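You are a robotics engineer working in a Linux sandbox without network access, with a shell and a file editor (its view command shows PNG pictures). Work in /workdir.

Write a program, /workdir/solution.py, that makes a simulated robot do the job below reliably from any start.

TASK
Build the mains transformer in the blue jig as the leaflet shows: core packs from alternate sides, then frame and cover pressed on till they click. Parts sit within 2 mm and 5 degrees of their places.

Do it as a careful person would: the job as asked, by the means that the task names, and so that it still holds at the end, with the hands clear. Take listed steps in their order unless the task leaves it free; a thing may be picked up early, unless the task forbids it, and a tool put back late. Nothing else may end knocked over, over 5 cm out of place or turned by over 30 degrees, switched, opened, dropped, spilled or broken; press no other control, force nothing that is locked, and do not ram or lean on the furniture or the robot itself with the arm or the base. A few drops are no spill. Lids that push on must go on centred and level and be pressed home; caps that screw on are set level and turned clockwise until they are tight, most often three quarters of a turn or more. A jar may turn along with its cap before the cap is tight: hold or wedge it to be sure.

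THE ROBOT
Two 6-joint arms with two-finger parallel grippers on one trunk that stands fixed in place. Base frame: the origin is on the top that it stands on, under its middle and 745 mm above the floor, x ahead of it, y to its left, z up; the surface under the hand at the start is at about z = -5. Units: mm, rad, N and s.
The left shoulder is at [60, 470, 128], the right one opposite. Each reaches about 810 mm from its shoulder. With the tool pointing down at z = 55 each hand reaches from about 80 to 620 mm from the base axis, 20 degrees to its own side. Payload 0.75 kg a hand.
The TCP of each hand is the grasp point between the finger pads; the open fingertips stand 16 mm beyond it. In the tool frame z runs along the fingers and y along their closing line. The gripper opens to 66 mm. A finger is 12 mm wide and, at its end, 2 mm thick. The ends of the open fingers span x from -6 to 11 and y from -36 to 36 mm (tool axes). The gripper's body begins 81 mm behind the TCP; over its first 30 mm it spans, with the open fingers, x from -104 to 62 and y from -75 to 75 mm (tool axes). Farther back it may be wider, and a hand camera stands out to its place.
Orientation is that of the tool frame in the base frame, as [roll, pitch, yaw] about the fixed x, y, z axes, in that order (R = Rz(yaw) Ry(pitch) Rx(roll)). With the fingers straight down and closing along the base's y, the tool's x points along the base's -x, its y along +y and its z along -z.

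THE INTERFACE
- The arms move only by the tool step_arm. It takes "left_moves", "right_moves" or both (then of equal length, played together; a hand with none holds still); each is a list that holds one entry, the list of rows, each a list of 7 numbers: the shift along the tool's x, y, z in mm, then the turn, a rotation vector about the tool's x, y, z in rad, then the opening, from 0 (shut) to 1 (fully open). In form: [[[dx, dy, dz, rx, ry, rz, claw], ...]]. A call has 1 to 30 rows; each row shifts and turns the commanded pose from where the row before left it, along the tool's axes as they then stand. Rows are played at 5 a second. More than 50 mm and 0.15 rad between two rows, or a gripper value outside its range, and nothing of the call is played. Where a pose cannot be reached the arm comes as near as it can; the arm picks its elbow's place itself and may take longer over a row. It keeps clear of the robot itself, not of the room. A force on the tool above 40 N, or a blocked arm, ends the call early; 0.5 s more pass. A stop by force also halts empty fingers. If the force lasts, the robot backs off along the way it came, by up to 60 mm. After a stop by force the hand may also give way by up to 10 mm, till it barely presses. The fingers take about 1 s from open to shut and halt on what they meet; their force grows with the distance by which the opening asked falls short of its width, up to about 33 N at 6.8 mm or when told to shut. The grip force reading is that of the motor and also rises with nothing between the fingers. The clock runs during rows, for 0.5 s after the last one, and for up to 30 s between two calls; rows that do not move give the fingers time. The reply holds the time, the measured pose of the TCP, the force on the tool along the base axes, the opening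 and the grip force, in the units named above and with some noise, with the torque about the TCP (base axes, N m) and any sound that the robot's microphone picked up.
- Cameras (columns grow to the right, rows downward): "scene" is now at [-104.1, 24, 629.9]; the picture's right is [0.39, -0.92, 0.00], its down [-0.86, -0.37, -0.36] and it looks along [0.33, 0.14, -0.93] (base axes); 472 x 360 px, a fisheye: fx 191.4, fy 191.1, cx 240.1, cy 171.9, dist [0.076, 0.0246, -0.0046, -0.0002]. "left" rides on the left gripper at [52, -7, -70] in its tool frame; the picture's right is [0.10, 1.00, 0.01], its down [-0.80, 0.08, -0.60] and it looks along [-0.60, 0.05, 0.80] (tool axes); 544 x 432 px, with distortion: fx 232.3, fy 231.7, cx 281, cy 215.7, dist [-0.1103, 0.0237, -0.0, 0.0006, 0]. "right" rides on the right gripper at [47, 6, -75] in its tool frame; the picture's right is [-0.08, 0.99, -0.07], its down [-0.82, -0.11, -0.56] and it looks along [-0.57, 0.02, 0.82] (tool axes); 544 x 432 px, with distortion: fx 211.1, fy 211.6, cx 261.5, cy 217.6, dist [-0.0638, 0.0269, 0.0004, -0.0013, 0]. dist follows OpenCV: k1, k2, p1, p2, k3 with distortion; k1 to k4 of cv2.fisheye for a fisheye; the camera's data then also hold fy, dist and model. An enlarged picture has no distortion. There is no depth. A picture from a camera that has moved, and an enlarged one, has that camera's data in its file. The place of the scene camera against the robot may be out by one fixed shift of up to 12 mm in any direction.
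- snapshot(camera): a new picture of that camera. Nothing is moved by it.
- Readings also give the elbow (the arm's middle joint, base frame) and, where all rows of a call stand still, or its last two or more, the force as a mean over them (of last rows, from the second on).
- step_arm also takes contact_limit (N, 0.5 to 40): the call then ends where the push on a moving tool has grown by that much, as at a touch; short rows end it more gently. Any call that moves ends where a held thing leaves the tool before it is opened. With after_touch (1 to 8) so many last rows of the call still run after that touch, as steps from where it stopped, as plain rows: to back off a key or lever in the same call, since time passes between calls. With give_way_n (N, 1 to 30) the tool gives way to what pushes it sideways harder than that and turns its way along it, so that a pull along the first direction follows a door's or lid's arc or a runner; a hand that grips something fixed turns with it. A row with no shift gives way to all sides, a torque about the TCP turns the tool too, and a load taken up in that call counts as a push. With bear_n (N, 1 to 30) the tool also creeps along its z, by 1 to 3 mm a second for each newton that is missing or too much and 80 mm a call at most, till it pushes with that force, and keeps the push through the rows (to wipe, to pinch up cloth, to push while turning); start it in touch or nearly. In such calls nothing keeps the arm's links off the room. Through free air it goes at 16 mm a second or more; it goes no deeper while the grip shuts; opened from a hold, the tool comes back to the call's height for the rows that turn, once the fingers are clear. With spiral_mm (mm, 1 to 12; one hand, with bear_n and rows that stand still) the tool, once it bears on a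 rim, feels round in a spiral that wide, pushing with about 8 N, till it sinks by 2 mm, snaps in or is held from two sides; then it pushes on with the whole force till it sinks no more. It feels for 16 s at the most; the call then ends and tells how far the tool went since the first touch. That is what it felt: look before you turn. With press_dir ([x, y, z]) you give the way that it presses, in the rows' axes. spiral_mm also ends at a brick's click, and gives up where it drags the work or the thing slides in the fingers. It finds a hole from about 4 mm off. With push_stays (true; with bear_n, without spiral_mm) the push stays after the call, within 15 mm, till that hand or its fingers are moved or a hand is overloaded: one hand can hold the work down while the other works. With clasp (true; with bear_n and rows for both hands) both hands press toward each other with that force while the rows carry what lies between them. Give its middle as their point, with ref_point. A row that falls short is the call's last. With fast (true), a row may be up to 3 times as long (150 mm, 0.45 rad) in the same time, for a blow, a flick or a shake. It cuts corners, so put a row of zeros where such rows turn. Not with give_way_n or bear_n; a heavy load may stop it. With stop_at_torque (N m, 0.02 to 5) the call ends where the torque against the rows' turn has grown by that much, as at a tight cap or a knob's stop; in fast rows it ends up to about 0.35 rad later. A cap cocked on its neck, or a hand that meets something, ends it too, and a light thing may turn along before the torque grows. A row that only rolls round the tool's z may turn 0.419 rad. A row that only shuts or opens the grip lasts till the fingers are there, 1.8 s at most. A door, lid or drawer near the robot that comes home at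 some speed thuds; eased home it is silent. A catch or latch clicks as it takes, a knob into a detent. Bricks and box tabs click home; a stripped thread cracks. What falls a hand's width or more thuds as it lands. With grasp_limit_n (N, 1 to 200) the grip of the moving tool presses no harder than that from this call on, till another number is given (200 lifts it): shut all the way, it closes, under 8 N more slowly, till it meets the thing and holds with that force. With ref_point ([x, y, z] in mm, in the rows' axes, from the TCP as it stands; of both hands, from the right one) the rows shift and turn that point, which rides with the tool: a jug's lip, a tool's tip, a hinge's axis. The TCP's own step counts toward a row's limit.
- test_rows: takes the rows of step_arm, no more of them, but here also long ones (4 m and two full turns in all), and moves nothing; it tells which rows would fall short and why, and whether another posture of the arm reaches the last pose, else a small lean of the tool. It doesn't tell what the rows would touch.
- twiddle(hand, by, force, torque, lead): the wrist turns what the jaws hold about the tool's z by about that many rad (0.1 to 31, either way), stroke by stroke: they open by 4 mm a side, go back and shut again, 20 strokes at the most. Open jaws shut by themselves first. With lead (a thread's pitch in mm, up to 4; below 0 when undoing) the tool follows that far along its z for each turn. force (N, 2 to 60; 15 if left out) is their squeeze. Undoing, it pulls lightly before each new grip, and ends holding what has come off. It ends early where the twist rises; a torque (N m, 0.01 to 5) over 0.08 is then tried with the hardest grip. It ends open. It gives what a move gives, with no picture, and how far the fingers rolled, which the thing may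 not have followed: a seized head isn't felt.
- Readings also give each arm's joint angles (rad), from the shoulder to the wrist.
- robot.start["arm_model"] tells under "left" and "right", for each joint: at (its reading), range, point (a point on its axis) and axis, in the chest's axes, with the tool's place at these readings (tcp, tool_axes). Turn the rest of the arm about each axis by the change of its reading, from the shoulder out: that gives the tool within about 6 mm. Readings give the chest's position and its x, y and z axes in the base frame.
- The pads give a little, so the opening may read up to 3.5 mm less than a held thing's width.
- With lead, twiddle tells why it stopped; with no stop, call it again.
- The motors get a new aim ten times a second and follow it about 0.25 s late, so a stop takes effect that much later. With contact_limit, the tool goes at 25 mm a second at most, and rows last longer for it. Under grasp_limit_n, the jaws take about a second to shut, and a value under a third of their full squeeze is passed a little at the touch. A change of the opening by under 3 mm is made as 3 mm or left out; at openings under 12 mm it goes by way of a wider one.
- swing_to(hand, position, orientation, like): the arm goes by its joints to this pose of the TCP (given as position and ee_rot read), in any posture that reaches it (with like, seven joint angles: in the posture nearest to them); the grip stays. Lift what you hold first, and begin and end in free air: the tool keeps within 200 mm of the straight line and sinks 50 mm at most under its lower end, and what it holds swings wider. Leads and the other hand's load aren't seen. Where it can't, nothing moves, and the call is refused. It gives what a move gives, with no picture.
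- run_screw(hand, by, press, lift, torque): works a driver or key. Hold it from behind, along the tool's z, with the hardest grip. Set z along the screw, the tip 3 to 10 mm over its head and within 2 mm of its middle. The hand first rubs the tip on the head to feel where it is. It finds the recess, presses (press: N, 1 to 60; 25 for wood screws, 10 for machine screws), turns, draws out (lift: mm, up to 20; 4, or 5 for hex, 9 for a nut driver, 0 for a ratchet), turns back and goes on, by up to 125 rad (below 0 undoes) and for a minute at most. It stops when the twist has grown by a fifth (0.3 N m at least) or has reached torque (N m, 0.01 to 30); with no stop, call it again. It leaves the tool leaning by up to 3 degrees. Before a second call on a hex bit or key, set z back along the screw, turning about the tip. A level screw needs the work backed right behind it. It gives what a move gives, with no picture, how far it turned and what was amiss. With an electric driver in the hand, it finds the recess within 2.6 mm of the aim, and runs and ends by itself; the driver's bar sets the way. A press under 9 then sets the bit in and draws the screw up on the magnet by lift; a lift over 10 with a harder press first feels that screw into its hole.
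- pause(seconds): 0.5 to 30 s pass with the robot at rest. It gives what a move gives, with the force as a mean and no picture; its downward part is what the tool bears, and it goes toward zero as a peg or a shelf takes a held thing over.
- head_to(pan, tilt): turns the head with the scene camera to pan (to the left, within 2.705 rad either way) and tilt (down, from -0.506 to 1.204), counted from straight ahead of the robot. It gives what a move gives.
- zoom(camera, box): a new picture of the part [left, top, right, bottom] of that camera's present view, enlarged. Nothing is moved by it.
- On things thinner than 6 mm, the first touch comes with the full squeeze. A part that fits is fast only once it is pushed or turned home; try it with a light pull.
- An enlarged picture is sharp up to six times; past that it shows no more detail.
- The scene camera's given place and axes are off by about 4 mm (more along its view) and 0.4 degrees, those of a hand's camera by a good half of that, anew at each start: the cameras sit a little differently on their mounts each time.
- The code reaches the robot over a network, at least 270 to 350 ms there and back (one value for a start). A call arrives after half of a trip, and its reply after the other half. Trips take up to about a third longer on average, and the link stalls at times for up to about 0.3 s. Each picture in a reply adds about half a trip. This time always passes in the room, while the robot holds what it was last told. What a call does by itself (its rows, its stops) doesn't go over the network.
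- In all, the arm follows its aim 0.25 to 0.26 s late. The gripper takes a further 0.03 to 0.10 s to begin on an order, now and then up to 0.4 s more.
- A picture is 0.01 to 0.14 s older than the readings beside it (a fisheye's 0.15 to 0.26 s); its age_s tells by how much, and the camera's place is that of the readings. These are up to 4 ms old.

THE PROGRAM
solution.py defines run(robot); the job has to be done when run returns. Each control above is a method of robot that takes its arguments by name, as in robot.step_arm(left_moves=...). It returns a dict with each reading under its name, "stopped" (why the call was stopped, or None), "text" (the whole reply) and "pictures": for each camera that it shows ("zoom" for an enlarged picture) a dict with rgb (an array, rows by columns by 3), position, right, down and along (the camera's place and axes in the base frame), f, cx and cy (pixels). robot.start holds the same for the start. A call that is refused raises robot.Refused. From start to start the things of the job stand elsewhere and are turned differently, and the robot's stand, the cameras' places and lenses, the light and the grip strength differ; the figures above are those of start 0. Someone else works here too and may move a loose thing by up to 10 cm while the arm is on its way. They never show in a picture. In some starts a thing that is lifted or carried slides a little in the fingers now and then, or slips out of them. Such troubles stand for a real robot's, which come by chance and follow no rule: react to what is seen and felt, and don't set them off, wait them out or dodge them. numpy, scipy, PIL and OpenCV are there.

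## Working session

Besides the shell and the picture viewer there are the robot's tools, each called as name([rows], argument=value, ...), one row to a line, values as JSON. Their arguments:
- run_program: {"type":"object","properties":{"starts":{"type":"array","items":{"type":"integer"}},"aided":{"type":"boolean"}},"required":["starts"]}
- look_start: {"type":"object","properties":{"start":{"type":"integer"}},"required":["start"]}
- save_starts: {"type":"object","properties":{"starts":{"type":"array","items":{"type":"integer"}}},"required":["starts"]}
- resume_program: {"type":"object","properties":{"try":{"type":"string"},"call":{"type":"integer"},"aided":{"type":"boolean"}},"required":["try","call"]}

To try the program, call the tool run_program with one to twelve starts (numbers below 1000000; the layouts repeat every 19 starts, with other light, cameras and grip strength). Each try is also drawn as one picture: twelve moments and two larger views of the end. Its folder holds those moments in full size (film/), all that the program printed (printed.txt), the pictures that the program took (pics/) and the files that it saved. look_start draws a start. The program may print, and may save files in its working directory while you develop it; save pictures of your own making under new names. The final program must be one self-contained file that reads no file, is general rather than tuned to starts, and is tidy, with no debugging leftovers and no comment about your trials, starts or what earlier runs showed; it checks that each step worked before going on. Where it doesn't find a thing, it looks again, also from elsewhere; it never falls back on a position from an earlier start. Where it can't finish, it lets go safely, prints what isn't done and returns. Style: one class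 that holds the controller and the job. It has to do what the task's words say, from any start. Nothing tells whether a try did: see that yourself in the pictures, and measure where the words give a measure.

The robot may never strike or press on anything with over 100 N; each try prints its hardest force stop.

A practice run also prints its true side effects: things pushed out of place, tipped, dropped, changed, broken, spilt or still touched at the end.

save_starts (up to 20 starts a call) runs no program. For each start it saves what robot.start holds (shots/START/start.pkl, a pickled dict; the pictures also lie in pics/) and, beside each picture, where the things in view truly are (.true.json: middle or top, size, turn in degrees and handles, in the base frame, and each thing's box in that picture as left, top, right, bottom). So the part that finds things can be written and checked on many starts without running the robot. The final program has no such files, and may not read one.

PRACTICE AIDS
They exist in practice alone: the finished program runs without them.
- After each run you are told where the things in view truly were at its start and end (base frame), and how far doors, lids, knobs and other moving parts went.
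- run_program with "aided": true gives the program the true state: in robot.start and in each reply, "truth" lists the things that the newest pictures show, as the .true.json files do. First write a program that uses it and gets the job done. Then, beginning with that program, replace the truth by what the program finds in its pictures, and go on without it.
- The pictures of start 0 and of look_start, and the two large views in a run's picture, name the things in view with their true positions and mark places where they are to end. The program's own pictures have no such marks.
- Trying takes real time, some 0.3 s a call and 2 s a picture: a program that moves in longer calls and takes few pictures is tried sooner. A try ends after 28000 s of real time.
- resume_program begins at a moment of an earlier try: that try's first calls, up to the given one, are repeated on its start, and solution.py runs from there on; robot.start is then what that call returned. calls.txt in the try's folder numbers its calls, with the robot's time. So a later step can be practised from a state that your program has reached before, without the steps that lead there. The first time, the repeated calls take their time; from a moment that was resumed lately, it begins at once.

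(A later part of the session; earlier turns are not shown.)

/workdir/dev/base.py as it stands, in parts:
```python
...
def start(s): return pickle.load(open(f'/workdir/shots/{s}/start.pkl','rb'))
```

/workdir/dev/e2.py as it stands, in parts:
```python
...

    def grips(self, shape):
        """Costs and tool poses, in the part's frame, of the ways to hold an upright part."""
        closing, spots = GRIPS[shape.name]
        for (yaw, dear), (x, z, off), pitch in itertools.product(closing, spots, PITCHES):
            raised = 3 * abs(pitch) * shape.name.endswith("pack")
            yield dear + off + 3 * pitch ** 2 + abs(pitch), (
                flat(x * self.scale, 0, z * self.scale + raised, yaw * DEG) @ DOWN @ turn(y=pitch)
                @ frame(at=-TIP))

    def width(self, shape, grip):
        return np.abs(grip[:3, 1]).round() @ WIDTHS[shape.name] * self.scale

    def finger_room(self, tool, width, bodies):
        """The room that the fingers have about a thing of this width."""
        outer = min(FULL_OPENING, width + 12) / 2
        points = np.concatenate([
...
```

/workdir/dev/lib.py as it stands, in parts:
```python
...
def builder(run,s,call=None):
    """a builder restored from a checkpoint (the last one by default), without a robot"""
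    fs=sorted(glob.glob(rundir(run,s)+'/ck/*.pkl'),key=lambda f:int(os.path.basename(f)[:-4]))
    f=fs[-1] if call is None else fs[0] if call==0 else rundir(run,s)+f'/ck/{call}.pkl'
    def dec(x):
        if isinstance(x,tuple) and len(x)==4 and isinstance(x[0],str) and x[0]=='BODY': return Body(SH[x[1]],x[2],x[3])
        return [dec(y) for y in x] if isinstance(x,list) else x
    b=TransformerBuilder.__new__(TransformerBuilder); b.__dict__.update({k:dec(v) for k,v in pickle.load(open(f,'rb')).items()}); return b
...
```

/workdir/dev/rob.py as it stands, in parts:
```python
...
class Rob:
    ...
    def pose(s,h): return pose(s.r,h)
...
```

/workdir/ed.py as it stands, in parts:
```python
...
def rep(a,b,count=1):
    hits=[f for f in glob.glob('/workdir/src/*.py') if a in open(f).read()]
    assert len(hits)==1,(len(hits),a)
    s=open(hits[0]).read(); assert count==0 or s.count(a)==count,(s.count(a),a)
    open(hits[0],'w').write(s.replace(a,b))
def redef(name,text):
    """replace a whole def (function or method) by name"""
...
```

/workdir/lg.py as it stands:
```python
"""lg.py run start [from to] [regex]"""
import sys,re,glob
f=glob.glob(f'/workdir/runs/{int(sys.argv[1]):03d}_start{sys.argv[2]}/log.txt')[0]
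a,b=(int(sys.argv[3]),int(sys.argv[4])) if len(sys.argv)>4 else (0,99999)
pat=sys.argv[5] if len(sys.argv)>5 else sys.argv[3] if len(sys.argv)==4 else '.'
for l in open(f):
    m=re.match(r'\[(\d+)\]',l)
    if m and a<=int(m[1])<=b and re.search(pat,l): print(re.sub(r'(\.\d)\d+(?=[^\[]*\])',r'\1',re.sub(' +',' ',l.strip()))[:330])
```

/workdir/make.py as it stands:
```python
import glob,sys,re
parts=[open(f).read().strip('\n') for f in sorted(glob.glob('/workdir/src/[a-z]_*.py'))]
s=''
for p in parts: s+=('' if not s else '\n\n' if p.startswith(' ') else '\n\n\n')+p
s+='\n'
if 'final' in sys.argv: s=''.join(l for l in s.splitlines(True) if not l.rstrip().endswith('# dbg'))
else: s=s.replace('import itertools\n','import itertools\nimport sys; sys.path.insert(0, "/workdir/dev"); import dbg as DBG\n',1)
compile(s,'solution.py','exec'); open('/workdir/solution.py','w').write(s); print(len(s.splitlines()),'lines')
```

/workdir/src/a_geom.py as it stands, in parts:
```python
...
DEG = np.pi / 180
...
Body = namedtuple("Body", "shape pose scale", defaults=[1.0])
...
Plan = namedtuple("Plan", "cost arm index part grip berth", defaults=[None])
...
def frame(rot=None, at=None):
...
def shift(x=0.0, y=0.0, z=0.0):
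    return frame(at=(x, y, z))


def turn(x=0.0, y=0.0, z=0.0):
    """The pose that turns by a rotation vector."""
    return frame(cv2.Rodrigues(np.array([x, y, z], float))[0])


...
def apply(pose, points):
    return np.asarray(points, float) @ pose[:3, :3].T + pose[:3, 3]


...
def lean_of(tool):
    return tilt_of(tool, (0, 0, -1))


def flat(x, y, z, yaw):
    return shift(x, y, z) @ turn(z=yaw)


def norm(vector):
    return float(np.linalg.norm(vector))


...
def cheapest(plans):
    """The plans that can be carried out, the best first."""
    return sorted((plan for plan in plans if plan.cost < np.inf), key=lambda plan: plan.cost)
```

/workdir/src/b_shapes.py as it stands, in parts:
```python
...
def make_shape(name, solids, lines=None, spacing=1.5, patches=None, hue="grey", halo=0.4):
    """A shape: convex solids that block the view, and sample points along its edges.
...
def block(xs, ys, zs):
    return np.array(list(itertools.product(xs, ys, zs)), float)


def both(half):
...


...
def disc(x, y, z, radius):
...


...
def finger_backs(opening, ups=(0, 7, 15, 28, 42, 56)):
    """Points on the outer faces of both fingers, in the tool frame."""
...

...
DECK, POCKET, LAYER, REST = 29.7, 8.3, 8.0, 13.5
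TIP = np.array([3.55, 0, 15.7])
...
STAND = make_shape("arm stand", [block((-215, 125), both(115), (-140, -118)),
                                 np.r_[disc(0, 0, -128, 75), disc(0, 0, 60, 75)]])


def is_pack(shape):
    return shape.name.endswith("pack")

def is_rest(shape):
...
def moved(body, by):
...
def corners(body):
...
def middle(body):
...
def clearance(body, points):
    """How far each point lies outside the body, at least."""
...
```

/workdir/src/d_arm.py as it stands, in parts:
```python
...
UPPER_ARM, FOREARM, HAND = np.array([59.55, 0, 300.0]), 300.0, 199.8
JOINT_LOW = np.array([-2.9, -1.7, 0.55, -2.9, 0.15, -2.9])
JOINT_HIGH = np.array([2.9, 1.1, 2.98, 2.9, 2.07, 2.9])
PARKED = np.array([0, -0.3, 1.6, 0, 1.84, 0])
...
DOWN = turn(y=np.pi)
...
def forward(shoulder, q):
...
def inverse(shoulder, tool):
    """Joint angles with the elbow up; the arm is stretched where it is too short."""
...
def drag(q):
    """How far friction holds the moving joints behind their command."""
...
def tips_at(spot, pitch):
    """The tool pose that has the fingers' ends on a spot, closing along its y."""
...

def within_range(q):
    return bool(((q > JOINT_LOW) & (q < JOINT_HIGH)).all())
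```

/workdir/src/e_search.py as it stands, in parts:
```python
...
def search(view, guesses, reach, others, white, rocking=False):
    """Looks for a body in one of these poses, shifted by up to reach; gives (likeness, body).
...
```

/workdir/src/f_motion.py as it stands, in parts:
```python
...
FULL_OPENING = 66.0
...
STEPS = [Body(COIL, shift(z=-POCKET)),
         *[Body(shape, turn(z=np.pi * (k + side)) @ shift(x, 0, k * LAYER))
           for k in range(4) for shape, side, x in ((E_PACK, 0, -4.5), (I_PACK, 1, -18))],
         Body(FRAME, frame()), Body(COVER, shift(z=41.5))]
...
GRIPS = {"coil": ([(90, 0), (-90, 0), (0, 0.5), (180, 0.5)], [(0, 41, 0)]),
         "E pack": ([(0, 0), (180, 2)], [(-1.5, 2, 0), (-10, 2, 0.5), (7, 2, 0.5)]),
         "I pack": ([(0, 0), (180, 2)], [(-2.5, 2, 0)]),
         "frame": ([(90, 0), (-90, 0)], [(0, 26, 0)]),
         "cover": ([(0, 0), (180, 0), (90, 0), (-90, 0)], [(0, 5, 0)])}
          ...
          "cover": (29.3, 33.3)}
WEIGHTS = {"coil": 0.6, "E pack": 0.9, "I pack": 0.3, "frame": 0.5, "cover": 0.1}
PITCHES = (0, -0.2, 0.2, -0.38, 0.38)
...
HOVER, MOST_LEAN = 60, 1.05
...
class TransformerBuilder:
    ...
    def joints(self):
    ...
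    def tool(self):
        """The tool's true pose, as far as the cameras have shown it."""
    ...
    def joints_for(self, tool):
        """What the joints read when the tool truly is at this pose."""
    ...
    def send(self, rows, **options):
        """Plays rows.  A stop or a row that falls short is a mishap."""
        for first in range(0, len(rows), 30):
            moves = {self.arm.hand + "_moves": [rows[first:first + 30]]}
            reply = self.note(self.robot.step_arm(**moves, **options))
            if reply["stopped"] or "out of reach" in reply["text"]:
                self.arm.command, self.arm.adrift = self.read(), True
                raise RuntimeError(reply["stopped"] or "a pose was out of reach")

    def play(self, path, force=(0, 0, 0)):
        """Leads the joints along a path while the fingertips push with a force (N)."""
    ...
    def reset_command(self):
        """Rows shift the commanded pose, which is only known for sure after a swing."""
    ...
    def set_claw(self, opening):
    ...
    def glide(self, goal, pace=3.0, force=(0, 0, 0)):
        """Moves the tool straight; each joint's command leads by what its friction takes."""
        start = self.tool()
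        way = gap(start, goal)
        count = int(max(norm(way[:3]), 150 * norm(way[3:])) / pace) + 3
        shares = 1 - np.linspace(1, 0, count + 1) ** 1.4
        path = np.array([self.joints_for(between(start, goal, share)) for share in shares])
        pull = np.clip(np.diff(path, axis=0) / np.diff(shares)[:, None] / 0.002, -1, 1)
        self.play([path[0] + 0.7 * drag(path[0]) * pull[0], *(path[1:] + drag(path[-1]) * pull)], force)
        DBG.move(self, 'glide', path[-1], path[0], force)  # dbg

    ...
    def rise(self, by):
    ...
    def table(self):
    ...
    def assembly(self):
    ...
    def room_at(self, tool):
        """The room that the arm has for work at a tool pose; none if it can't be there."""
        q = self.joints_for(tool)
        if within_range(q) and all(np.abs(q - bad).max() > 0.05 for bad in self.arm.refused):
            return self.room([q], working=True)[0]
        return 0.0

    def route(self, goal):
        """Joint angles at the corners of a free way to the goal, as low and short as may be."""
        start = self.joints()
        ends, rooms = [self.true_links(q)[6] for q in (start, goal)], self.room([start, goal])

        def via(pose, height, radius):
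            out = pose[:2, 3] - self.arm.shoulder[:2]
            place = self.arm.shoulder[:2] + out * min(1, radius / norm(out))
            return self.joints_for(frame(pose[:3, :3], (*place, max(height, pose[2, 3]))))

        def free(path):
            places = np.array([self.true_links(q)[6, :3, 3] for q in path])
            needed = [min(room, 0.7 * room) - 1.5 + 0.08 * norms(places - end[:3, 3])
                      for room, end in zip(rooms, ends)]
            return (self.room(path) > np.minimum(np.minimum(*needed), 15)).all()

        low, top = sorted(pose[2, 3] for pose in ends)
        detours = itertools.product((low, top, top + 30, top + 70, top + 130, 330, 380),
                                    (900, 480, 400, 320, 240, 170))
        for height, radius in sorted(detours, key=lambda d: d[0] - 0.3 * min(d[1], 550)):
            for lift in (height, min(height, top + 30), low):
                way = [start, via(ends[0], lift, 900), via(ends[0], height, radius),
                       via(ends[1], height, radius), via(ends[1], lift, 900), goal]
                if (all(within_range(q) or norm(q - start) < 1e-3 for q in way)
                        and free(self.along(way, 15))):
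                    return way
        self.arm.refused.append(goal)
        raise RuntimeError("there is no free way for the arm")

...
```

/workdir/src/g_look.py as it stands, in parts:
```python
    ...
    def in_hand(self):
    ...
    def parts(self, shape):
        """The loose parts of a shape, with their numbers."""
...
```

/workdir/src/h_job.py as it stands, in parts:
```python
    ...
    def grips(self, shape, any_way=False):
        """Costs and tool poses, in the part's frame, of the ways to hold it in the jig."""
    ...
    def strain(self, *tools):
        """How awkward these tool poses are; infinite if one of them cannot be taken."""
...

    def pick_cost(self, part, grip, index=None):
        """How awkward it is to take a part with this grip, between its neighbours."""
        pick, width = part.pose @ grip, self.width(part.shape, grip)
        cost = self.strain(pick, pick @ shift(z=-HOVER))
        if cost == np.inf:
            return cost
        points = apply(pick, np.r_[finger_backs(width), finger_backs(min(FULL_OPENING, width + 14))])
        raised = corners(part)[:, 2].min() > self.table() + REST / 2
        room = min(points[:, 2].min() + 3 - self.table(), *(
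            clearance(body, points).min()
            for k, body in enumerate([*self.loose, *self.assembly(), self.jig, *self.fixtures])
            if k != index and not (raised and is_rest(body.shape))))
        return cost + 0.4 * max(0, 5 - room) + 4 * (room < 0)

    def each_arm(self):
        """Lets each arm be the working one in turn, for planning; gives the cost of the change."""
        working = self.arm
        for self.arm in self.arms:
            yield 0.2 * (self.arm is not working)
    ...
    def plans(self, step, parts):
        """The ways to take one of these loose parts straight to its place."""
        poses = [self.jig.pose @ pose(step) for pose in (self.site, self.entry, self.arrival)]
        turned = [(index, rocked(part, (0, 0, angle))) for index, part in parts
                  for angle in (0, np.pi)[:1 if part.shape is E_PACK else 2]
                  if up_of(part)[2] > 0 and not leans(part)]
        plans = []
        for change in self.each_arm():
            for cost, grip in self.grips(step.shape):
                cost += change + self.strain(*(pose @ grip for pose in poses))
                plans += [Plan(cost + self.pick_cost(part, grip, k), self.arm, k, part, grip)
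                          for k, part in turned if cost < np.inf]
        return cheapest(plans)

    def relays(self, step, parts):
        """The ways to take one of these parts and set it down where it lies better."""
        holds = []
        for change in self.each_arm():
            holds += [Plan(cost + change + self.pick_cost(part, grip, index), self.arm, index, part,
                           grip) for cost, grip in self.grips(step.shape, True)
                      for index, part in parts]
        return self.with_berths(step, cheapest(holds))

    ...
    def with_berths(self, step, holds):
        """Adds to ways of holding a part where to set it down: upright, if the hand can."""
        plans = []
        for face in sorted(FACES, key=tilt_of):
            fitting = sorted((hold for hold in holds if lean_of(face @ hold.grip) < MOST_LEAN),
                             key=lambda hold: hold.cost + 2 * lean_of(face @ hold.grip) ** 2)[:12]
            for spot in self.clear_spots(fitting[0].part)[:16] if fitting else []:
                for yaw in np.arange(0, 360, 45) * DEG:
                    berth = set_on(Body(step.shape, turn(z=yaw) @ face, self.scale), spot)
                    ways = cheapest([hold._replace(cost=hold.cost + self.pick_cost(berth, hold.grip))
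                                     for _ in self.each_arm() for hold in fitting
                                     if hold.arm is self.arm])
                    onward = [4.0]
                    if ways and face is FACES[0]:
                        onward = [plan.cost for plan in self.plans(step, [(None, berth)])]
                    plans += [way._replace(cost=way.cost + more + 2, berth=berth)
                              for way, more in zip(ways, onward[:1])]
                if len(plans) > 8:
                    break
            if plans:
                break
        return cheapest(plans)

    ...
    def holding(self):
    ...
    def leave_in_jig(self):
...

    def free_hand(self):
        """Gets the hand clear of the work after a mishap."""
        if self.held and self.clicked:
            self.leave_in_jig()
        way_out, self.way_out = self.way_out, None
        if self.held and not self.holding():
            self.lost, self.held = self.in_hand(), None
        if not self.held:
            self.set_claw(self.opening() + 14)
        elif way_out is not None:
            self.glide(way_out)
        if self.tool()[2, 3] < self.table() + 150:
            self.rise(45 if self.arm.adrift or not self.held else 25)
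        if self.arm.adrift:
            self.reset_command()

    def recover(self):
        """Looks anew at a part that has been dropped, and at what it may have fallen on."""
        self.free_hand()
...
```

```bash
cd /workdir && cp -r src old/src5 && cat ed.py && python - <<'E'
from ed import *
rep('''np.r_[disc(0, 0, -128, 75), disc(0, 0, 60, 75)]])
''','''np.r_[disc(0, 0, -128, 75), disc(0, 0, 60, 75)]])
GUARDED = Body(make_shape("guarded zone", [block((-200, 0), both(72), (-140, -30))] + [
    np.concatenate([disc(*centre, 77) for centre in block([x], both(y), (-98, -37))])
    for x, y in ((-18, 38), (37, 26))]), frame())
''')
rep('''def within_range(q):''','''def leeway(path, opening):
    """How far the fingers keep from the zone about the arm's foot that the robot guards."""
    backs = finger_backs(opening)
    return clearance(GUARDED, [apply(forward((0, 0, 0), q), backs) for q in path]).min()


def within_range(q):''')
rep('''            if reply["stopped"] or "out of reach" in reply["text"]:
                self.arm.command''','''            short = "out of reach" in reply["text"]
            if short:
                self.arm.refused.append(inverse(self.arm.shoulder, self.arm.command))
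            if short or reply["stopped"]:
                self.arm.command''')
rep('''        self.play([path[0] + 0.7 * drag(path[0]) * pull[0], *(path[1:] + drag(path[-1]) * pull)], force)
''','''        first = path[0] + 0.7 * drag(path[0]) * pull[0]
        self.play([first, *(path[1:] + drag(path[-1]) * pull)], force)
''')
rep('''self.room([start, goal])

''','''self.room([start, goal])
        spare = min(4, leeway([start, goal], self.opening())) - 1

''')
rep('''out * min(1, radius / norm(out))''','''out * np.clip(norm(out), 170, radius) / norm(out)''')
rep('''            return (self.room(path) > np.minimum(np.minimum(*needed), 15)).all()''','''            return ((self.room(path) > np.minimum(np.minimum(*needed), 15)).all()
                    and leeway(path, self.opening()) > spare)''')
rep('''WEIGHTS = {''','''OFF_CENTRE = {"coil": (5, 11), "E pack": (11, 22.5), "I pack": (0, 18), "frame": (0, 18),
              "cover": (8, 9)}
WEIGHTS = {''')
redef('grips','''    def grips(self, shape):
        """Costs and tool poses, in the part's frame, of the ways to hold it in the jig."""
        for (yaw, dear), (x, z, off), pitch in itertools.product(*GRIPS[shape.name], PITCHES):
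            yield dear + off, tips_at(flat(x * self.scale, 0, z * self.scale, yaw * DEG), pitch)

    def any_grips(self, shape):
        """The same for all the ways in which a part can be carried."""
        yaws, spots = GRIPS[shape.name]
        for k, side, pitch in itertools.product(range(4), (0, -1, 1), np.arange(-31, 32) * 0.1):
            aside = side * OFF_CENTRE[shape.name][k % 2]
            if aside or not side:
                spot = turn(z=k * 90 * DEG) @ shift(aside * self.scale, 0, spots[0][1] * self.scale)
                unusual = all((k * 90 - yaw) % 180 for yaw, _ in yaws)
                yield 0.7 * unusual + 0.8 * abs(side), tips_at(spot, pitch)
''')
redef('pick_cost','''    def pick_cost(self, part, grip, index=None):
        """How awkward it is to take a part with this grip, between its neighbours."""
        pick, width = part.pose @ grip, self.width(part.shape, grip)
        hover, opening = pick @ shift(z=-HOVER), min(FULL_OPENING, width + 14)
        cost = self.strain(pick, hover)
        if cost == np.inf:
            return cost
        spare = min(leeway([self.joints_for(pick)], opening),
                    leeway([self.joints_for(hover)], FULL_OPENING))
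        cost += 0.3 * max(0, 8 - spare) if spare > -1 else np.inf
        points = apply(pick, np.r_[finger_backs(width), finger_backs(opening)])
        raised = corners(part)[:, 2].min() > self.table() + REST / 2
        room = min(points[:, 2].min() + 3 - self.table(), *(
            clearance(body, points).min()
            for k, body in enumerate([*self.loose, *self.assembly(), self.jig, *self.fixtures])
            if k != index and not (raised and is_rest(body.shape))))
        return cost + 0.4 * max(0, 5 - room) + 4 * (room < 0)
''')
rep('''            holds += [Plan(cost + change + self.pick_cost(part, grip, index), self.arm, index, part,
                           grip) for cost, grip in self.grips(step.shape, True)
                      for index, part in parts]''','''            holds += [Plan(cost + change + self.pick_cost(part, grip, k), self.arm, k, part, grip)
                      for cost, grip in self.any_grips(step.shape) for k, part in parts]''')
rep('''                    ways = cheapest([hold._replace(cost=hold.cost + self.pick_cost(berth, hold.grip))
                                     for _ in self.each_arm() for hold in fitting
                                     if hold.arm is self.arm])''','''                    ways = cheapest([
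                        hold._replace(cost=hold.cost + self.pick_cost(berth, hold.grip))
                        for _ in self.each_arm() for hold in fitting if hold.arm is self.arm])''')
E
cat dev/way1.py; cat > dev/st8.py <<'E'
from lib import *
def go(run,s,call,pick):
    b=builder(run,s,call); step=STEPS[b.checked]
    k,part=min(b.parts(step.shape),key=lambda p:min(norm((middle(p[1])-a.shoulder)[:2]) for a in b.arms))
    arm=min(b.arms,key=lambda a:norm(middle(part)-a.shoulder)); d=(middle(part)-arm.shoulder)*(1,1,0); r=norm(d); d/=r
    b.loose=[p for j,p in enumerate(b.loose) if p.shape is not step.shape]+[part]; k=len(b.loose)-1
    b.arm=arm; t=frame(at=middle(part))@DOWN; err=(forward(arm.shoulder,b.joints_for(t))-t)[:3,3]@d
    print(s,step.shape.name,'r',round(r),'read-true',round(err,1))
    for e in (10,0,-10,-20,-30):
        p=moved(part,frame(at=d*(e-err))); b.loose[k]=p; t0=time.time()
        fx=b.fixtures; b.fixtures=[moved(f,frame(at=d*(e-err))) for f in fx]
        pl=b.plans(step,[(k,p)]); rl=b.relays(step,[(k,p)]) if not pl or pl[0].cost>4 else []; b.fixtures=fx
        al=cheapest(pl+rl)
        print('  ',e,len(pl),len(rl),al and (round(al[0].cost,1),al[0].arm.hand,apply(al[0].grip,TIP),al[0].grip[:3,1],round(lean_of(al[0].part.pose@al[0].grip),2)),round(time.time()-t0,1))
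for a in ((33,21,78),(33,28,564),(33,30,430),(33,34,321)): go(*a,0)
E
cd dev; python st8.py
```

```text
import glob
def rep(a,b,count=1):
    hits=[f for f in glob.glob('/workdir/src/*.py') if a in open(f).read()]
    assert len(hits)==1,(len(hits),a)
    s=open(hits[0]).read(); assert count==0 or s.count(a)==count,(s.count(a),a)
    open(hits[0],'w').write(s.replace(a,b))
def redef(name,text):
    """replace a whole def (function or method) by name"""
    import re
    hits=[(f,m) for f in glob.glob('/workdir/src/*.py') for m in re.finditer(r'^( {0,4})def %s\('%name,open(f).read(),re.M)]
    assert len(hits)==1,(len(hits),name)
    f,m=hits[0]; s=open(f).read(); n=len(m[1])
    e=re.search(r'\n\n+ {0,%d}\S'%n,s[m.end():]); end=m.end()+e.start() if e else len(s.rstrip('\n'))
    t=text.strip('\n')
    open(f,'w').write(s[:m.start()]+t+s[end:] if t else s[:m.start()].rstrip('\n')+s[end:])
import sys; sys.path.insert(0,'/workdir/dev')
from lib import *
def why(b,q):
    out={}
    F,J,B,L=b.fixtures,b.jig,b.built,b.loose
    th=b.things()
    for x in F+th:
        b.fixtures=[x] if any(x is f for f in F) else []; b.things=lambda:[] if b.fixtures else [x]
        out[x.shape.name]=min(out.get(x.shape.name,999),round(float(b.room([q])[0]),1))
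    b.fixtures=F; del b.things
    return sorted(out.items(),key=lambda t:t[1])[:3]
if __name__=='__main__':
  for a in sys.argv[2:]:
    s,c=a.split(':')
    b=builder(sys.argv[1],s,int(c)); goal=b.arm.refused[-1]; q=b.joints()
    print(s,c,b.arm.hand,b.held and b.held.shape.name,'start',q,b.tool()[:3,3],lean_of(b.tool()).round(2),why(b,q),'\n   goal',goal,b.true_links(goal)[6,:3,3],why(b,goal))
    for t in (b.tool(),b.true_links(goal)[6]):
        print('   up',[(h,float(b.room([b.joints_for(shift(z=h)@t)])[0].round(1)),within_range(b.joints_for(shift(z=h)@t))) for h in (0,10,20,40,70,130,200)])
21 coil r 137 read-true 4.4
   10 3 0 (np.float64(2.6), 'left', array([ 0.  ,  0.  , 41.76]), array([1., 0., 0.]), np.float64(0.38)) 0.2
   0 0 15 (np.float64(3.7), 'left', array([ -0.  , -10.86,  41.83]), array([ 1., -0.,  0.]), np.float64(0.4)) 5.5
   -10 0 13 (np.float64(5.4), 'left', array([ -0.  , -10.86,  41.83]), array([ 1., -0.,  0.]), np.float64(0.4)) 4.8
   -20 0 0 [] 0.8
   -30 0 0 [] 0.7
28 I pack r 128 read-true -10.2
   10 3 0 (np.float64(2.1), 'right', array([-2.69,  0.  ,  3.45]), array([0., 1., 0.]), np.float64(0.38)) 0.1
   0 1 15 (np.float64(5.8), 'right', array([-2.69,  0.  ,  3.45]), array([-0., -1.,  0.]), np.float64(0.38)) 2.2
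   -10 0 15 (np.float64(9.0), 'right', array([ -0.  , -19.33,   4.12]), array([ 1., -0.,  0.]), np.float64(0.6)) 2.0
   -20 0 0 [] 0.4
   -30 0 0 [] 0.4
30 E pack r 127 read-true 2.6
   10 0 16 (np.float64(5.5), 'right', array([10.44,  0.  ,  2.25]), array([0., 1., 0.]), np.float64(0.1)) 4.6
   0 0 16 (np.float64(5.5), 'right', array([10.44,  0.  ,  2.25]), array([0., 1., 0.]), np.float64(0.1)) 4.8
   -10 0 16 (np.float64(5.9), 'right', array([10.44,  0.  ,  2.93]), array([0., 1., 0.]), np.float64(0.3)) 4.8
   -20 0 14 (np.float64(7.9), 'right', array([10.44,  0.  ,  2.93]), array([0., 1., 0.]), np.float64(0.3)) 4.1
   -30 0 14 (np.float64(9.0), 'right', array([10.44,  0.  ,  3.58]), array([0., 1., 0.]), np.float64(0.5)) 3.7
34 E pack r 154 read-true 5.2
   10 0 16 (np.float64(4.7), 'left', array([0.  , 0.  , 2.02]), array([-1.,  0.,  0.]), np.float64(0.0)) 4.5
   0 0 16 (np.float64(4.7), 'left', array([0.  , 0.  , 2.02]), array([-1.,  0.,  0.]), np.float64(0.0)) 4.4
   -10 0 16 (np.float64(4.7), 'left', array([0.  , 0.  , 2.02]), array([-1.,  0.,  0.]), np.float64(0.0)) 4.5
   -20 0 16 (np.float64(4.9), 'left', array([0.  , 0.  , 2.37]), array([-1.,  0.,  0.]), np.float64(0.1)) 4.7
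   -30 0 16 (np.float64(5.3), 'left', array([ 0.  , 22.77,  2.02]), array([-1.,  0.,  0.]), np.float64(0.0)) 4.6
```

```bash
cd /workdir/dev && cat > st9.py <<'E'
from lib import *
E=[]
for f in sorted(glob.glob('/workdir/runs/0[23]*/ck')):
    run,s=re.search(r'(\d+)_.*start(\d+)',f).groups()
    try: b=builder(run,s)
    except Exception: continue
    for b.arm,sg in zip(b.arms,(-1,1)):
        t=frame(at=b.arm.shoulder*(1,1,0)+(-20,sg*135,30))@DOWN; e=(forward(b.arm.shoulder,b.joints_for(t))-t)[:3,3]; E.append((int(s),sg,e[1]*sg))
E=np.array(list({(a,b):c for a,b,c in E}.values())); print(len(E),E.mean(),E.std(),np.sort(E).round(0))
E
python st9.py; cd ..; for s in 27 28 31 36; do python lg.py 33 $s 'no free way' | sed "s/^/$s /"; done; python dev/way1.py 33 28:143 28:199 28:390 $(for s in 27 31 36; do python lg.py 33 $s 'no free way' | head -1 | sed -E "s/^\[([0-9]+)\].*/$s:\1/"; done)
```

```text
36 -0.7473409968362275 5.158319592285028 [-14. -11. -10.  -9.  -6.  -6.  -6.  -5.  -4.  -4.  -4.  -2.  -2.  -2.  -1.  -1.  -0.  -0.   1.   1.   1.   1.   1.   2.   2.   2.   3.   3.   4.   4.   4.   5.   6.
   6.   7.   8.]
27 [93] MISHAP there is no free way for the arm
27 [94] MISHAP there is no free way for the arm
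28 [143] MISHAP there is no free way for the arm
28 [199] MISHAP there is no free way for the arm
28 [200] MISHAP there is no free way for the arm
28 [390] MISHAP there is no free way for the arm
28 [391] MISHAP there is no free way for the arm
31 [285] MISHAP there is no free way for the arm
31 [286] MISHAP there is no free way for the arm
31 [691] MISHAP there is no free way for the arm
36 [665] MISHAP there is no free way for the arm
36 [666] MISHAP there is no free way for the arm
28 143 left E pack start [-1.64  0.    2.27 -0.13  1.21 -0.33] [ 22.47 251.77  47.65] 0.37 [('E pack', 23.2), ('pole', 31.1), ('arm stand', 31.1)] 
   goal [-1.42  0.64  1.22 -0.1   0.9  -2.88] [ 140.32 -112.46   64.17] [('coil', 13.6), ('jig', 16.7), ('pole', 48.6)]
   up [(0, 23.2, True), (10, 25.4, True), (20, 30.5, True), (40, 50.2, True), (70, 79.7, True), (130, 101.0, True), (200, 101.0, True)]
   up [(0, 13.6, True), (10, 13.6, True), (20, 13.6, True), (40, 13.6, True), (70, 38.5, False), (130, 98.5, False), (200, 123.4, False)]
28 199 right I pack start [ 1.49 -0.12  2.43 -0.25  1.22 -0.41] [ 113.81 -292.86   46.55] 0.37 [('short rest', 15.8), ('I pack', 16.2), ('pole', 28.6)] 
   goal [1.34 0.14 2.01 0.08 0.68 2.9 ] [141.91 -56.26  66.45] [('coil', 14.1), ('E pack', 15.6), ('jig', 16.7)]
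   up [(0, 15.8, True), (10, 19.1, True), (20, 27.8, True), (40, 47.0, True), (70, 74.4, True), (130, 74.4, True), (200, 78.5, True)]
   up [(0, 14.1, True), (10, 14.1, False), (20, 14.1, False), (40, 15.3, False), (70, 38.3, False), (130, 96.8, False), (200, 133.1, False)]
28 390 left E pack start [-1.67  0.02  2.2  -0.17  0.78  0.81] [  6.73 140.34  50.24] 0.2 [('pole', 31.5), ('arm stand', 31.5), ('leaflet', 31.5)] 
   goal [-1.45  0.88  0.68 -0.03  1.39  0.19] [ 138.4  -132.75   84.34] [('coil', 13.6), ('E pack', 16.4), ('I pack', 16.6)]
   up [(0, 31.5, True), (10, 41.5, True), (20, 41.4, True), (40, 40.7, True), (70, 41.4, True), (130, 45.4, True), (200, 50.1, True)]
   up [(0, 13.6, True), (10, 13.7, True), (20, 13.7, True), (40, 25.3, False), (70, 53.6, False), (130, 102.6, False), (200, 107.3, False)]
27 93 left coil start [-1.01  0.08  2.04 -0.    1.01 -2.49] [242.4  183.77  66.45] 0.0 [('pole', 17.8), ('arm stand', 17.8), ('leaflet', 17.8)] 
   goal [-1.62  0.92  0.54  0.01  1.66 -0.91] [  38.78 -102.16   93.87] [('jig', 16.9), ('pole', 26.4), ('arm stand', 26.4)]
   up [(0, 17.8, True), (10, 27.8, True), (20, 37.8, True), (40, 57.8, True), (70, 87.8, True), (130, 126.7, True), (200, 147.3, True)]
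   up [(0, 16.9, False), (10, 26.9, False), (20, 28.0, False), (40, 28.6, False), (70, 27.3, False), (130, 22.9, False), (200, 28.2, False)]
31 285 right E pack start [ 1.62 -0.16  2.45 -0.23  0.73 -2.35] [  69.82 -200.22   43.64] 0.2 [('long rest', 15.8), ('E pack', 18.3), ('pole', 29.2)] 
   goal [ 1.49  0.59  1.27 -0.09  1.14 -2.92] [110.38  68.5   70.27] [('coil', 13.5), ('E pack', 16.7), ('I pack', 16.7)]
   up [(0, 15.8, True), (10, 19.3, True), (20, 29.2, True), (40, 49.2, True), (70, 77.8, True), (130, 81.4, True), (200, 125.2, True)]
   up [(0, 13.5, False), (10, 13.5, False), (20, 13.6, False), (40, 17.9, False), (70, 47.7, False), (130, 80.0, False), (200, 99.8, False)]
36 665 left frame start [-1.03  0.27  1.87  0.37  0.8   1.85] [335.06 124.19  53.85] 0.38 [('pole', 14.7), ('arm stand', 14.7), ('leaflet', 14.7)] 
   goal [-1.6   0.87  0.53  0.26  1.51  2.07] [  97.96 -135.23  136.13] [('coil', 19.9), ('pole', 20.8), ('arm stand', 24.7)]
   up [(0, 14.7, True), (10, 24.7, True), (20, 34.7, True), (40, 54.7, True), (70, 72.4, True), (130, 125.6, True), (200, 123.7, True)]
   up [(0, 19.9, False), (10, 21.5, False), (20, 22.2, False), (40, 19.5, False), (70, 17.5, False), (130, 15.3, False), (200, 22.9, False)]
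```

```bash
cd /workdir/dev && python -c "
from lib import *
st=start(0); m=st['arm_model']['left']; print(m['range'],m['at']); print(inverse(np.array([60,470,128.]),frame(Rotation.from_euler('xyz',st['left_ee_rot']).as_matrix(),st['left_position'])))"; cd ..; for s in 26 31; do python lg.py 33 $s 'MISHAP'; done; python lg.py 33 26 85 150 'lower|seen|settle|MISHAP|match|TRUE|plan|RESULT|TXT'
```

```text
[[-3.05433, 3.05433], [-1.81514, 1.22173], [0.0, 0.0], [0.03491, 3.10669], [-3.05433, 3.05433], [-1.8326, 2.19911], [-3.05433, 3.05433]] [0.17157, -0.32376, 0.0, 1.60343, -0.0014, 1.87972, 0.17]
[-0.17 -0.32  1.6   0.    1.88 -0.17]
[127] MISHAP the coil would not go home
[119] MISHAP the coil would not go home
[285] MISHAP there is no free way for the arm
[286] MISHAP there is no free way for the arm
[691] MISHAP there is no free way for the arm
[88] V31 match coil 0.885 [-0.5 -0.2 0.6 0.0 0.0 -0.5 ]
[91] settle 3 [-0.6 0.2 0.3 -0.3 -0.1 -0.1] None
[92] settle 0 [ 0.1 0.6 -0.2 0.0 0.2 0.2] None
[96] V32 match coil 0.884 [-0.2 0.4 -0.2 -0.0 0.2 -0.1 ]
[99] V33 match coil 0.860 [ 0.0 -0.1 0.3 0.0 0.0 0.1]
[101] V34 match jig 0.878 [ 0.0 -0.1 -0.1 -0.0 0.1 0. ]
[105] settle 3 [-0.0 -1.0 0.7 -0.1 0.1 0.0] None
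[107] V35 match coil 0.866 [ 0.1 -0.2 0.1 0.0 0.0 0.0]
[109] V36 match jig 0.867 [ 0.2 0.0 0.1 -0.0 0.1 0.0]
[117] settle 7 [ 0.1 -0.9 0.1 0.1 0.1 0.0] None
[117] lower 0.000 [ 0.7 0.6 10.5 -0.2 0.0 -0.0] [0.4, -3.3, -2.1]
[118] lower 0.250 [-2.2 -1.1 10.3 -0.5 0.7 -0.0] [-0.9, 3.7, 0.6]
[119] lower 0.575 [ 0.3 0.0 9.9 -0.3 0.0 0.1] [-0.6, -4.4, -1.8]
[120] lower 0.997 [ 1.3 -1.0 9.8 -0.5 -0.0 -0. ] [0.8, 1.6, -1.8]
[121] lower 1.547 [ 0.6 0.5 8.8 -0.2 0.0 0.0] [1.0, -2.0, -1.2]
[122] lower 2.261 [ 1.0 0.1 8.8 -0.2 0.0 0.0] [0.2, 1.3, -1.1]
[125] V37 match coil 0.877 [-0.0 0.1 -0.1 -0.1 0.1 -0.1 ]
[127] V38 match jig 0.869 [ 0.0 0.0 0.1 -0.0 0.0 -0.0]
[127] seen [ 0.9 -0.0 7.6 -0.3 0.1 -0.1]
[127] MISHAP the coil would not go home
[132] V39 match coil 0.872 [-0.1 -0.0 -0.0 0.2 -0.1 0.0]
[134] V40 match jig 0.882 [-0.0 -0.1 -0.1 0.0 0.0 -0. ]
[136] settle 1 [-0.5 -0.1 -1.9 0.2 0.1 0.0] None
[138] V41 match coil 0.871 [ 0. -0.0 0.3 -0.0 0.1 -0.0]
[140] V42 match jig 0.870 [ 0.0 0.1 0.3 -0.0 0.0 -0. ]
[144] settle 4 [ 0.2 -0.1 -0.4 0.2 -0.2 0.1] None
[144] lower 0.000 [ 0. 0.2 11.1 0.0 0.3 -0.1] [0.0, -6.8, -1.0]
[145] lower 0.000 [-0.7 -0.8 7.5 -0.2 0.2 -0.1] [0.6, 1.0, 1.7]
[146] lower 0.000 [ 0.4 0.5 2.4 -0.0 0.1 0.2] [-1.0, 3.3, 0.5]
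[147] lower 0.250 [-0.5 0.1 0.0 -0.0 0.1 -0.1] [-0.1, 12.2, 0.4]
[147] settle 0 [ 0.3 0.3 -0.0 0.1 -0.0 0.1] (0, 0, -0.3)
[149] V43 match coil 0.843 [-0.0 0.1 -0.1 0.0 0.0 -0.0]
```

```bash
cd /workdir && python - <<'E'
from ed import *
rep('''JOINT_LOW = np.array([-2.9, -1.7, 0.55, -2.9, 0.15, -2.9])
JOINT_HIGH = np.array([2.9, 1.1, 2.98, 2.9, 2.07, 2.9])''','''JOINT_LOW = np.array([-3.0, -1.78, 0.42, -3.0, 0.05, -3.0])
JOINT_HIGH = np.array([3.0, 1.2, 3.06, 3.0, 2.16, 3.0])''')
redef('within_range','''def within_range(q, margin=0.0):
    return bool(((q > JOINT_LOW + margin) & (q < JOINT_HIGH - margin)).all())
''')
rep('''        if within_range(q) and all(np.abs(q - bad).max() > 0.05 for bad in self.arm.refused):''','''        if within_range(q, 0.1) and all(np.abs(q - bad).max() > 0.05 for bad in self.arm.refused):''')
rep('''        poses = [self.jig.pose @ pose(step) for pose in (self.site, self.entry, self.arrival)]
''','''        poses = [self.jig.pose @ pose(step) for pose in (self.site, self.entry, self.arrival)]
        poses.append(shift(z=25) @ poses[-1])
''')
redef('free_hand','''    def free_hand(self):
        """Gets the hand clear of the work after a mishap."""
        if self.held and self.clicked:
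            self.leave_in_jig()
        way_out, self.way_out = self.way_out, None
        if self.held and not self.holding():
            self.lost, self.held = self.in_hand(), None
        if not (self.held or self.arm.claw):
            self.set_claw(self.opening() + 14)
        elif self.held and way_out is not None:
            self.glide(way_out)
        if leeway([self.joints()], self.opening()) < 3:
            self.play([self.joints_for(shift(z=35) @ self.tool() @ shift(z=-10))])
        elif self.tool()[2, 3] < self.table() + 150:
            self.rise(45 if self.arm.adrift or not self.held else 25)
        if self.arm.adrift:
            self.reset_command()
''')
E
python make.py; for s in 26 27 29 30 31 33 34 35 36 37; do echo $s; python lg.py 33 $s 'RESULT' | tail -12 | cut -d' ' -f3- | tr '\n' ';' | cut -c1-700; echo; python lg.py 33 $s TRUE | tail -1; done
```

```text
2111 lines
26
6 I pack [-0.2 -0.1 -0.1 0.2 0.1 0.5];0 coil [ 0.1 -0.3 0.1 -0.0 0.2 -0.4];7 E pack [-1.2 -0.1 0.1 0.1 -0.2 0.1];0 coil [ 0.0 -0.1 0.2 0.0 -0.0 -0.1];7 E pack [-1.9 -0.1 -0.2 -0.1 0.1 0.1];8 I pack [-0.5 -0.5 -0.2 0.3 -0.1 -0.1];0 coil [ 0.0 -0.4 0.3 -0.0 -0.1 -0.4];7 E pack [ 0.1 0.1 -0.4 0.5 0.3 0.3];8 I pack [-0.1 -0.7 0.0 0.1 -0.0 0.0];0 coil [ 0.3 -0.1 0.0 -0.0 0.0 -0.1];9 frame [ 0.2 -0.1 -1.4 0.4 -0.3 -0.4];10 cover [ 0.2 0.0 0.1 -0.0 0.0 -0.1 ];

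[715] TRUE ma 83,-49,38 y60 t0 | e- 81,-53,38 y59 t0 | st 91,-34,38 y59 t0 | e- 85,-46,31 y-121 t0 | st 92,-35,23 y-120 t0 | e- 85,-46,46 y-121 t0 | st 74,-64,31 y-121 t0 | e- 81,-53,23 y59 t0 | st 75,-64,46 y-121 t0 | cl 83,-49,36 y-121 t0 | te 83,-49,66 y-120 t0
27
5 E pack [ 0.1 0.2 -0.0 0.0 -0.2 -0.0];0 coil [ 1.4 0.0 0.3 -0.1 -1.2 -0.1];5 E pack [-0.0 0.2 0.3 -0.0 -0.1 -0.0];6 I pack [-0.0 0.6 0.2 0.2 -0.2 0.1];0 coil [ 1.9 -0.1 0.3 -0.0 -1.8 -0.5];7 E pack [-0.2 0.4 0.5 0.1 0.3 0.2];0 coil [ 1.2 -0.0 0.3 0.1 -0.8 -0.4];7 E pack [-0.1 0.4 0.2 0.1 0.3 -0.6 ];8 I pack [ 0.0 -0.2 0.0 0.3 0.1 -0.3];0 coil [ 1.0 0.9 0.3 0.1 -0.4 0.1 ];9 frame [-0.2 -0.3 -0.7 0.0 0.1 -0.8];10 cover [-0.0 -0.2 0.5 0.1 0.1 -0.2];

[628] TRUE ma 34,-98,40 y-135 t0 | e- 31,-101,41 y44 t0 | st 46,-86,25 y-135 t0 | e- 37,-95,48 y-135 t0 | st 22,-111,48 y-136 t0 | e- 37,-95,33 y-135 t0 | st 47,-87,41 y-136 t0 | e- 31,-102,25 y45 t0 | st 22,-110,33 y45 t0 | cl 34,-98,39 y44 t0 | te 34,-98,69 y-135 t0
29
6 I pack [-0.6 -0.4 0.0 -0.2 0.0 -0.5];0 coil [ 0.6 0.1 0.1 -0.2 -1.4 0.2];7 E pack [-1.9 -0.4 0.7 0.0 0.8 -0.1];0 coil [ 0.0 0.3 0.7 -0.3 -0.4 -0.0];7 E pack [-1.9 -0.3 0.0 0.6 0.1 -0.5];8 I pack [-0.4 -0.2 -0.2 0.3 -0.6 0.4];0 coil [-0.2 0.1 0.5 -0.3 -0.3 -0.2];7 E pack [ 0.2 0.4 -0.5 1.0 0.1 -0.1];8 I pack [-0.5 -0.8 0.0 0.0 -0.7 -0.1];0 coil [-0.2 0.5 0.2 -0.4 -0.1 -0.3];9 frame [ 0.1 -0.2 -0.7 0.0 -0.2 0.0];10 cover [-0.3 0.4 0.2 0.0 0.2 0.4];

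[694] TRUE ma 84,-91,43 y-136 t0 | e- 80,-95,27 y44 t0 | st 97,-77,27 y-135 t0 | e- 88,-88,36 y-136 t0 | st 97,-77,44 y44 t0 | e- 80,-95,44 y44 t0 | st 71,-106,36 y44 t0 | e- 87,-88,52 y-136 t0 | st 70,-104,52 y-136 t0 | cl 84,-91,42 y44 t0 | te 84,-91,74 y-135 t0
30
6 I pack [-0.2 -0.1 0.3 0.1 0.0 -0.1];0 coil [-0.4 -0.4 0.5 -0.3 -0.6 0.2];7 E pack [-0.5 0.1 0.1 0.1 -0.4 -0.1];0 coil [-0.3 -0.6 1.1 -0.3 0. 0.1];7 E pack [-0.9 -0.0 0.2 -0.1 -0.0 0.0];8 I pack [-0.9 0.0 -0.1 0.1 -1.5 0.2];0 coil [-0.5 -0.9 0.6 -0.7 -0.0 0.1];7 E pack [ 0.3 0.5 -0.2 0.4 0.0 0.0];8 I pack [-0.2 -0.3 0.0 0.0 -1.5 -0.1];0 coil [-0.7 -0.6 0.3 -0.2 -0.2 -0.0];9 frame [-0.1 0.3 -0.6 0.0 -0.1 0.2];10 cover [-0.1 0.0 0.0 -0.1 -0.1 0.0];

[676] TRUE ma 149,-83,43 y-97 t0 | e- 149,-78,51 y-96 t0 | st 151,-66,28 y-96 t0 | e- 149,-87,28 y84 t0 | st 147,-100,36 y84 t0 | e- 149,-87,44 y83 t0 | st 147,-100,51 y84 t0 | e- 149,-78,36 y-96 t0 | st 150,-66,44 y-96 t0 | cl 149,-83,41 y84 t0 | te 149,-83,71 y84 t0
31
6 I pack [-0.9 -0.5 -0.1 0.1 -2.5 0.5];0 coil [-0.0 -0.6 0.0 -0.5 -0.3 -0.2];5 E pack [ 0.2 -0.7 -0.4 -0.4 0.3 0.1];6 I pack [ 0.4 -0.8 0.7 0.1 -2.4 0.2];0 coil [-0.8 -0.2 0.5 -0.5 -0.0 -0.1];7 E pack [-0.7 0.4 -0.1 -0.1 -0.3 0.0];0 coil [-0.7 -0.4 0.2 -0.3 -0.1 -0.0];7 E pack [-0.6 0.2 0.0 -0.4 -0.1 0.3];8 I pack [-0.4 -0.0 -0.6 0.1 0.1 0.0];0 coil [-0.1 -0.7 -0.1 -0.7 -0.2 -0.1];9 frame [ 0.2 -0.4 -1.5 -0.1 -0.1 0.1];10 cover [ 0.6 0.1 0.5 -0.0 -0.8 -0.3];

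[735] TRUE ma 99,23,47 y-104 t0 | e- 101,27,56 y-104 t0 | st 95,4,56 y-104 t0 | e- 98,19,31 y76 t0 | e- 99,18,48 y76 t0 | st 103,41,48 y76 t0 | e- 100,27,39 y-104 t0 | st 103,42,31 y76 t0 | cl 99,23,45 y76 t0 | te 99,23,78 y76 t0
33
0 coil [-0.7 -0.0 0.2 -0.3 0.1 0.4];7 E pack [-1.0 -0.2 -0.0 -0.0 0. 0.9];8 I pack [-0.9 -0.9 -0.4 -0.2 0.8 0.4];0 coil [-0.1 -0.5 0.3 -0.3 0.2 0.4];7 E pack [ 0.4 0.1 0.3 -0.1 0.3 0.1];8 I pack [-0.5 -1.5 -0.0 -0.1 0.9 -0.1 ];0 coil [-0.5 -0.2 0.3 -0.1 0.1 0.5 ];7 E pack [ 0.1 0.1 0.0 -0.1 0.4 0.0];8 I pack [-0.1 -0.1 -0.3 -0.0 0.5 0.1];0 coil [-0.5 -0.5 0.5 -0.0 0.3 -0.0];9 frame [-0.0 -0.4 -0.8 -0.5 0.0 0.7];10 cover [-0.0 0.3 0.5 0.3 0.5 0.3];

[813] TRUE ma 35,-107,49 y-127 t0 | e- 32,-111,33 y53 t0 | st 46,-92,33 y-126 t0 | e- 38,-103,58 y-127 t0 | st 46,-92,49 y54 t0 | e- 38,-103,41 y-126 t0 | st 23,-121,41 y53 t0 | e- 32,-111,49 y53 t0 | st 23,-121,58 y53 t0 | cl 35,-107,47 y53 t0 | te 35,-107,79 y53 t0
34
6 I pack [ 0.0 0.4 -0.5 0.1 -0.1 0.0];0 coil [-0.5 0.6 0.6 -0.1 0.2 0.0];7 E pack [-0.3 0.2 0.2 0.5 0.0 0.1];0 coil [-1.0 0.8 0.4 -0.2 0.2 0.1];7 E pack [-0.7 -0.0 0.1 0.4 -0.0 -0.0];8 I pack [-0.9 0.2 -0.2 -0.3 -0.3 -0.1 ];0 coil [-0.7 0.3 0.3 -0.7 0.3 0.0];7 E pack [ 0.3 0.4 -0.5 1. 0.3 -0.1];8 I pack [-0.2 -0.0 0.2 -0.2 -0.2 -0.2];0 coil [-0.7 0.1 -0.0 -0.8 0.4 -0.1];9 frame [ 0.0 -0.0 -1.3 0.1 -0.1 0.0];10 cover [ 0.7 0.1 0.4 0.0 -0.1 -0.2];

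[877] TRUE ma 127,-8,47 y87 t0 | e- 127,-13,47 y87 t0 | st 126,-27,55 y-93 t0 | e- 127,-4,55 y-93 t0 | e- 128,-4,39 y-93 t0 | st 129,10,31 y87 t0 | e- 127,-13,31 y87 t0 | cl 127,-8,45 y87 t0 | te 127,-8,77 y-93 t0
35
6 I pack [ 0.1 -0.3 0.1 0.0 0.2 -0.0];0 coil [ 0.6 -0.0 0.0 -0.2 -1.8 0.0];7 E pack [-0.5 0.0 0.2 0.2 0.1 0.5];0 coil [ 0.0 0.0 0.4 -0.3 -1.0 -0.1];7 E pack [-1.1 -0.3 0.3 0.1 0.1 1.4];8 I pack [-0.9 0. 0.0 -0.0 0.0 0.2 ];0 coil [-0.0 -0.0 0.9 -0.8 -0.6 -0.1];7 E pack [-0.5 0.0 -0.0 0.3 0.1 -0.0];8 I pack [ 0.3 -0.1 0.1 -0.1 0.1 -0.1];0 coil [ 0.3 -0.1 0.5 -0.8 -0.5 0.2];9 frame [ 0.0 -0.2 -0.4 -0.4 -0.0 -0.7];10 cover [-0.1 -0.3 0.2 -0.1 -0.1 -0.1];

[697] TRUE ma 98,-86,37 y49 t0 | e- 95,-90,22 y49 t0 | st 87,-98,45 y-131 t0 | e- 101,-83,30 y-131 t0 | st 88,-99,30 y-131 t0 | e- 101,-83,45 y-131 t0 | st 109,-73,37 y50 t0 | e- 95,-89,37 y49 t0 | st 110,-73,22 y49 t0 | cl 98,-86,35 y49 t0 | te 98,-86,65 y49 t0
36
6 I pack [-1.0 -0.0 -0.4 0.2 0.0 0.1 ];0 coil [-0.0 0.2 0.1 0.1 0.0 -0.6];5 E pack [ 0.0 0.0 -0.3 0.3 0.4 -0.0];6 I pack [-0.2 -0.0 0.1 -0.0 0.1 -0.3];0 coil [-0.0 0.5 -0.0 0. -0.0 -0.6 ];7 E pack [ 0.2 0.3 -0.1 -0.5 -0.2 0.1];0 coil [-0. 0.5 0.1 -0. -0.0 -0.5];7 E pack [-0.7 0.2 -0.3 -0.3 0.2 -0.0];8 I pack [-0.0 -0.2 -0.5 -0.0 0.1 0.1];0 coil [ 0.0 0.0 0.0 0.2 -0.0 -0.3];9 frame [ 0.0 -0.0 -0.6 0.2 -0.0 -0.1 ];10 cover [ 0.0 0.9 0.5 0.2 0.3 -0.3];

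[764] TRUE ma 103,-141,47 y57 t0 | e- 105,-137,56 y-123 t0 | st 114,-126,31 y57 t0 | e- 106,-137,39 y-124 t0 | st 93,-157,56 y57 t180 | e- 100,-146,31 y57 t0 | st 93,-157,39 y-124 t0 | e- 101,-145,48 y57 t0 | st 113,-126,48 y57 t0 | cl 103,-141,46 y-123 t0 | te 103,-141,78 y-123 t0
37
6 I pack [ 0.4 -0.2 0.1 -0.1 -0.4 -0.2 ];0 coil [ 0.8 0.6 0.2 -0.2 -1.8 0.3];7 E pack [-1.5 -0.4 0.6 0.4 1.0 0.0];0 coil [ 0.0 0.6 0.3 -0.3 -0.8 0.2];7 E pack [-1.9 -0.3 0.2 0. 0.0 -1.0];8 I pack [ 0.3 -0. 0.5 -0.0 0.2 -0.0];0 coil [ 0.1 0.1 0.6 -0.4 -0.6 0.1];7 E pack [ 0.2 0.6 -0.0 0.3 0.0 -0.0];8 I pack [-0.4 -0.4 0.4 0.0 0.2 -0.1];0 coil [ 0.6 0.3 0.6 -0.0 -0.3 -0.1 ];9 frame [-0.0 0.4 -0.6 0.0 0.1 0.0];10 cover [-0.1 0.0 0.1 0.0 -0.1 -0.0];

[750] TRUE ma 118,-80,45 y52 t0 | e- 116,-83,45 y52 t0 | st 107,-93,38 y52 t0 | e- 121,-77,53 y-128 t0 | st 129,-66,45 y52 t0 | e- 121,-77,38 y-128 t0 | st 129,-66,30 y52 t0 | e- 115,-84,30 y52 t0 | st 107,-93,53 y52 t0 | cl 118,-80,43 y52 t0 | te 118,-80,74 y-128 t0
```

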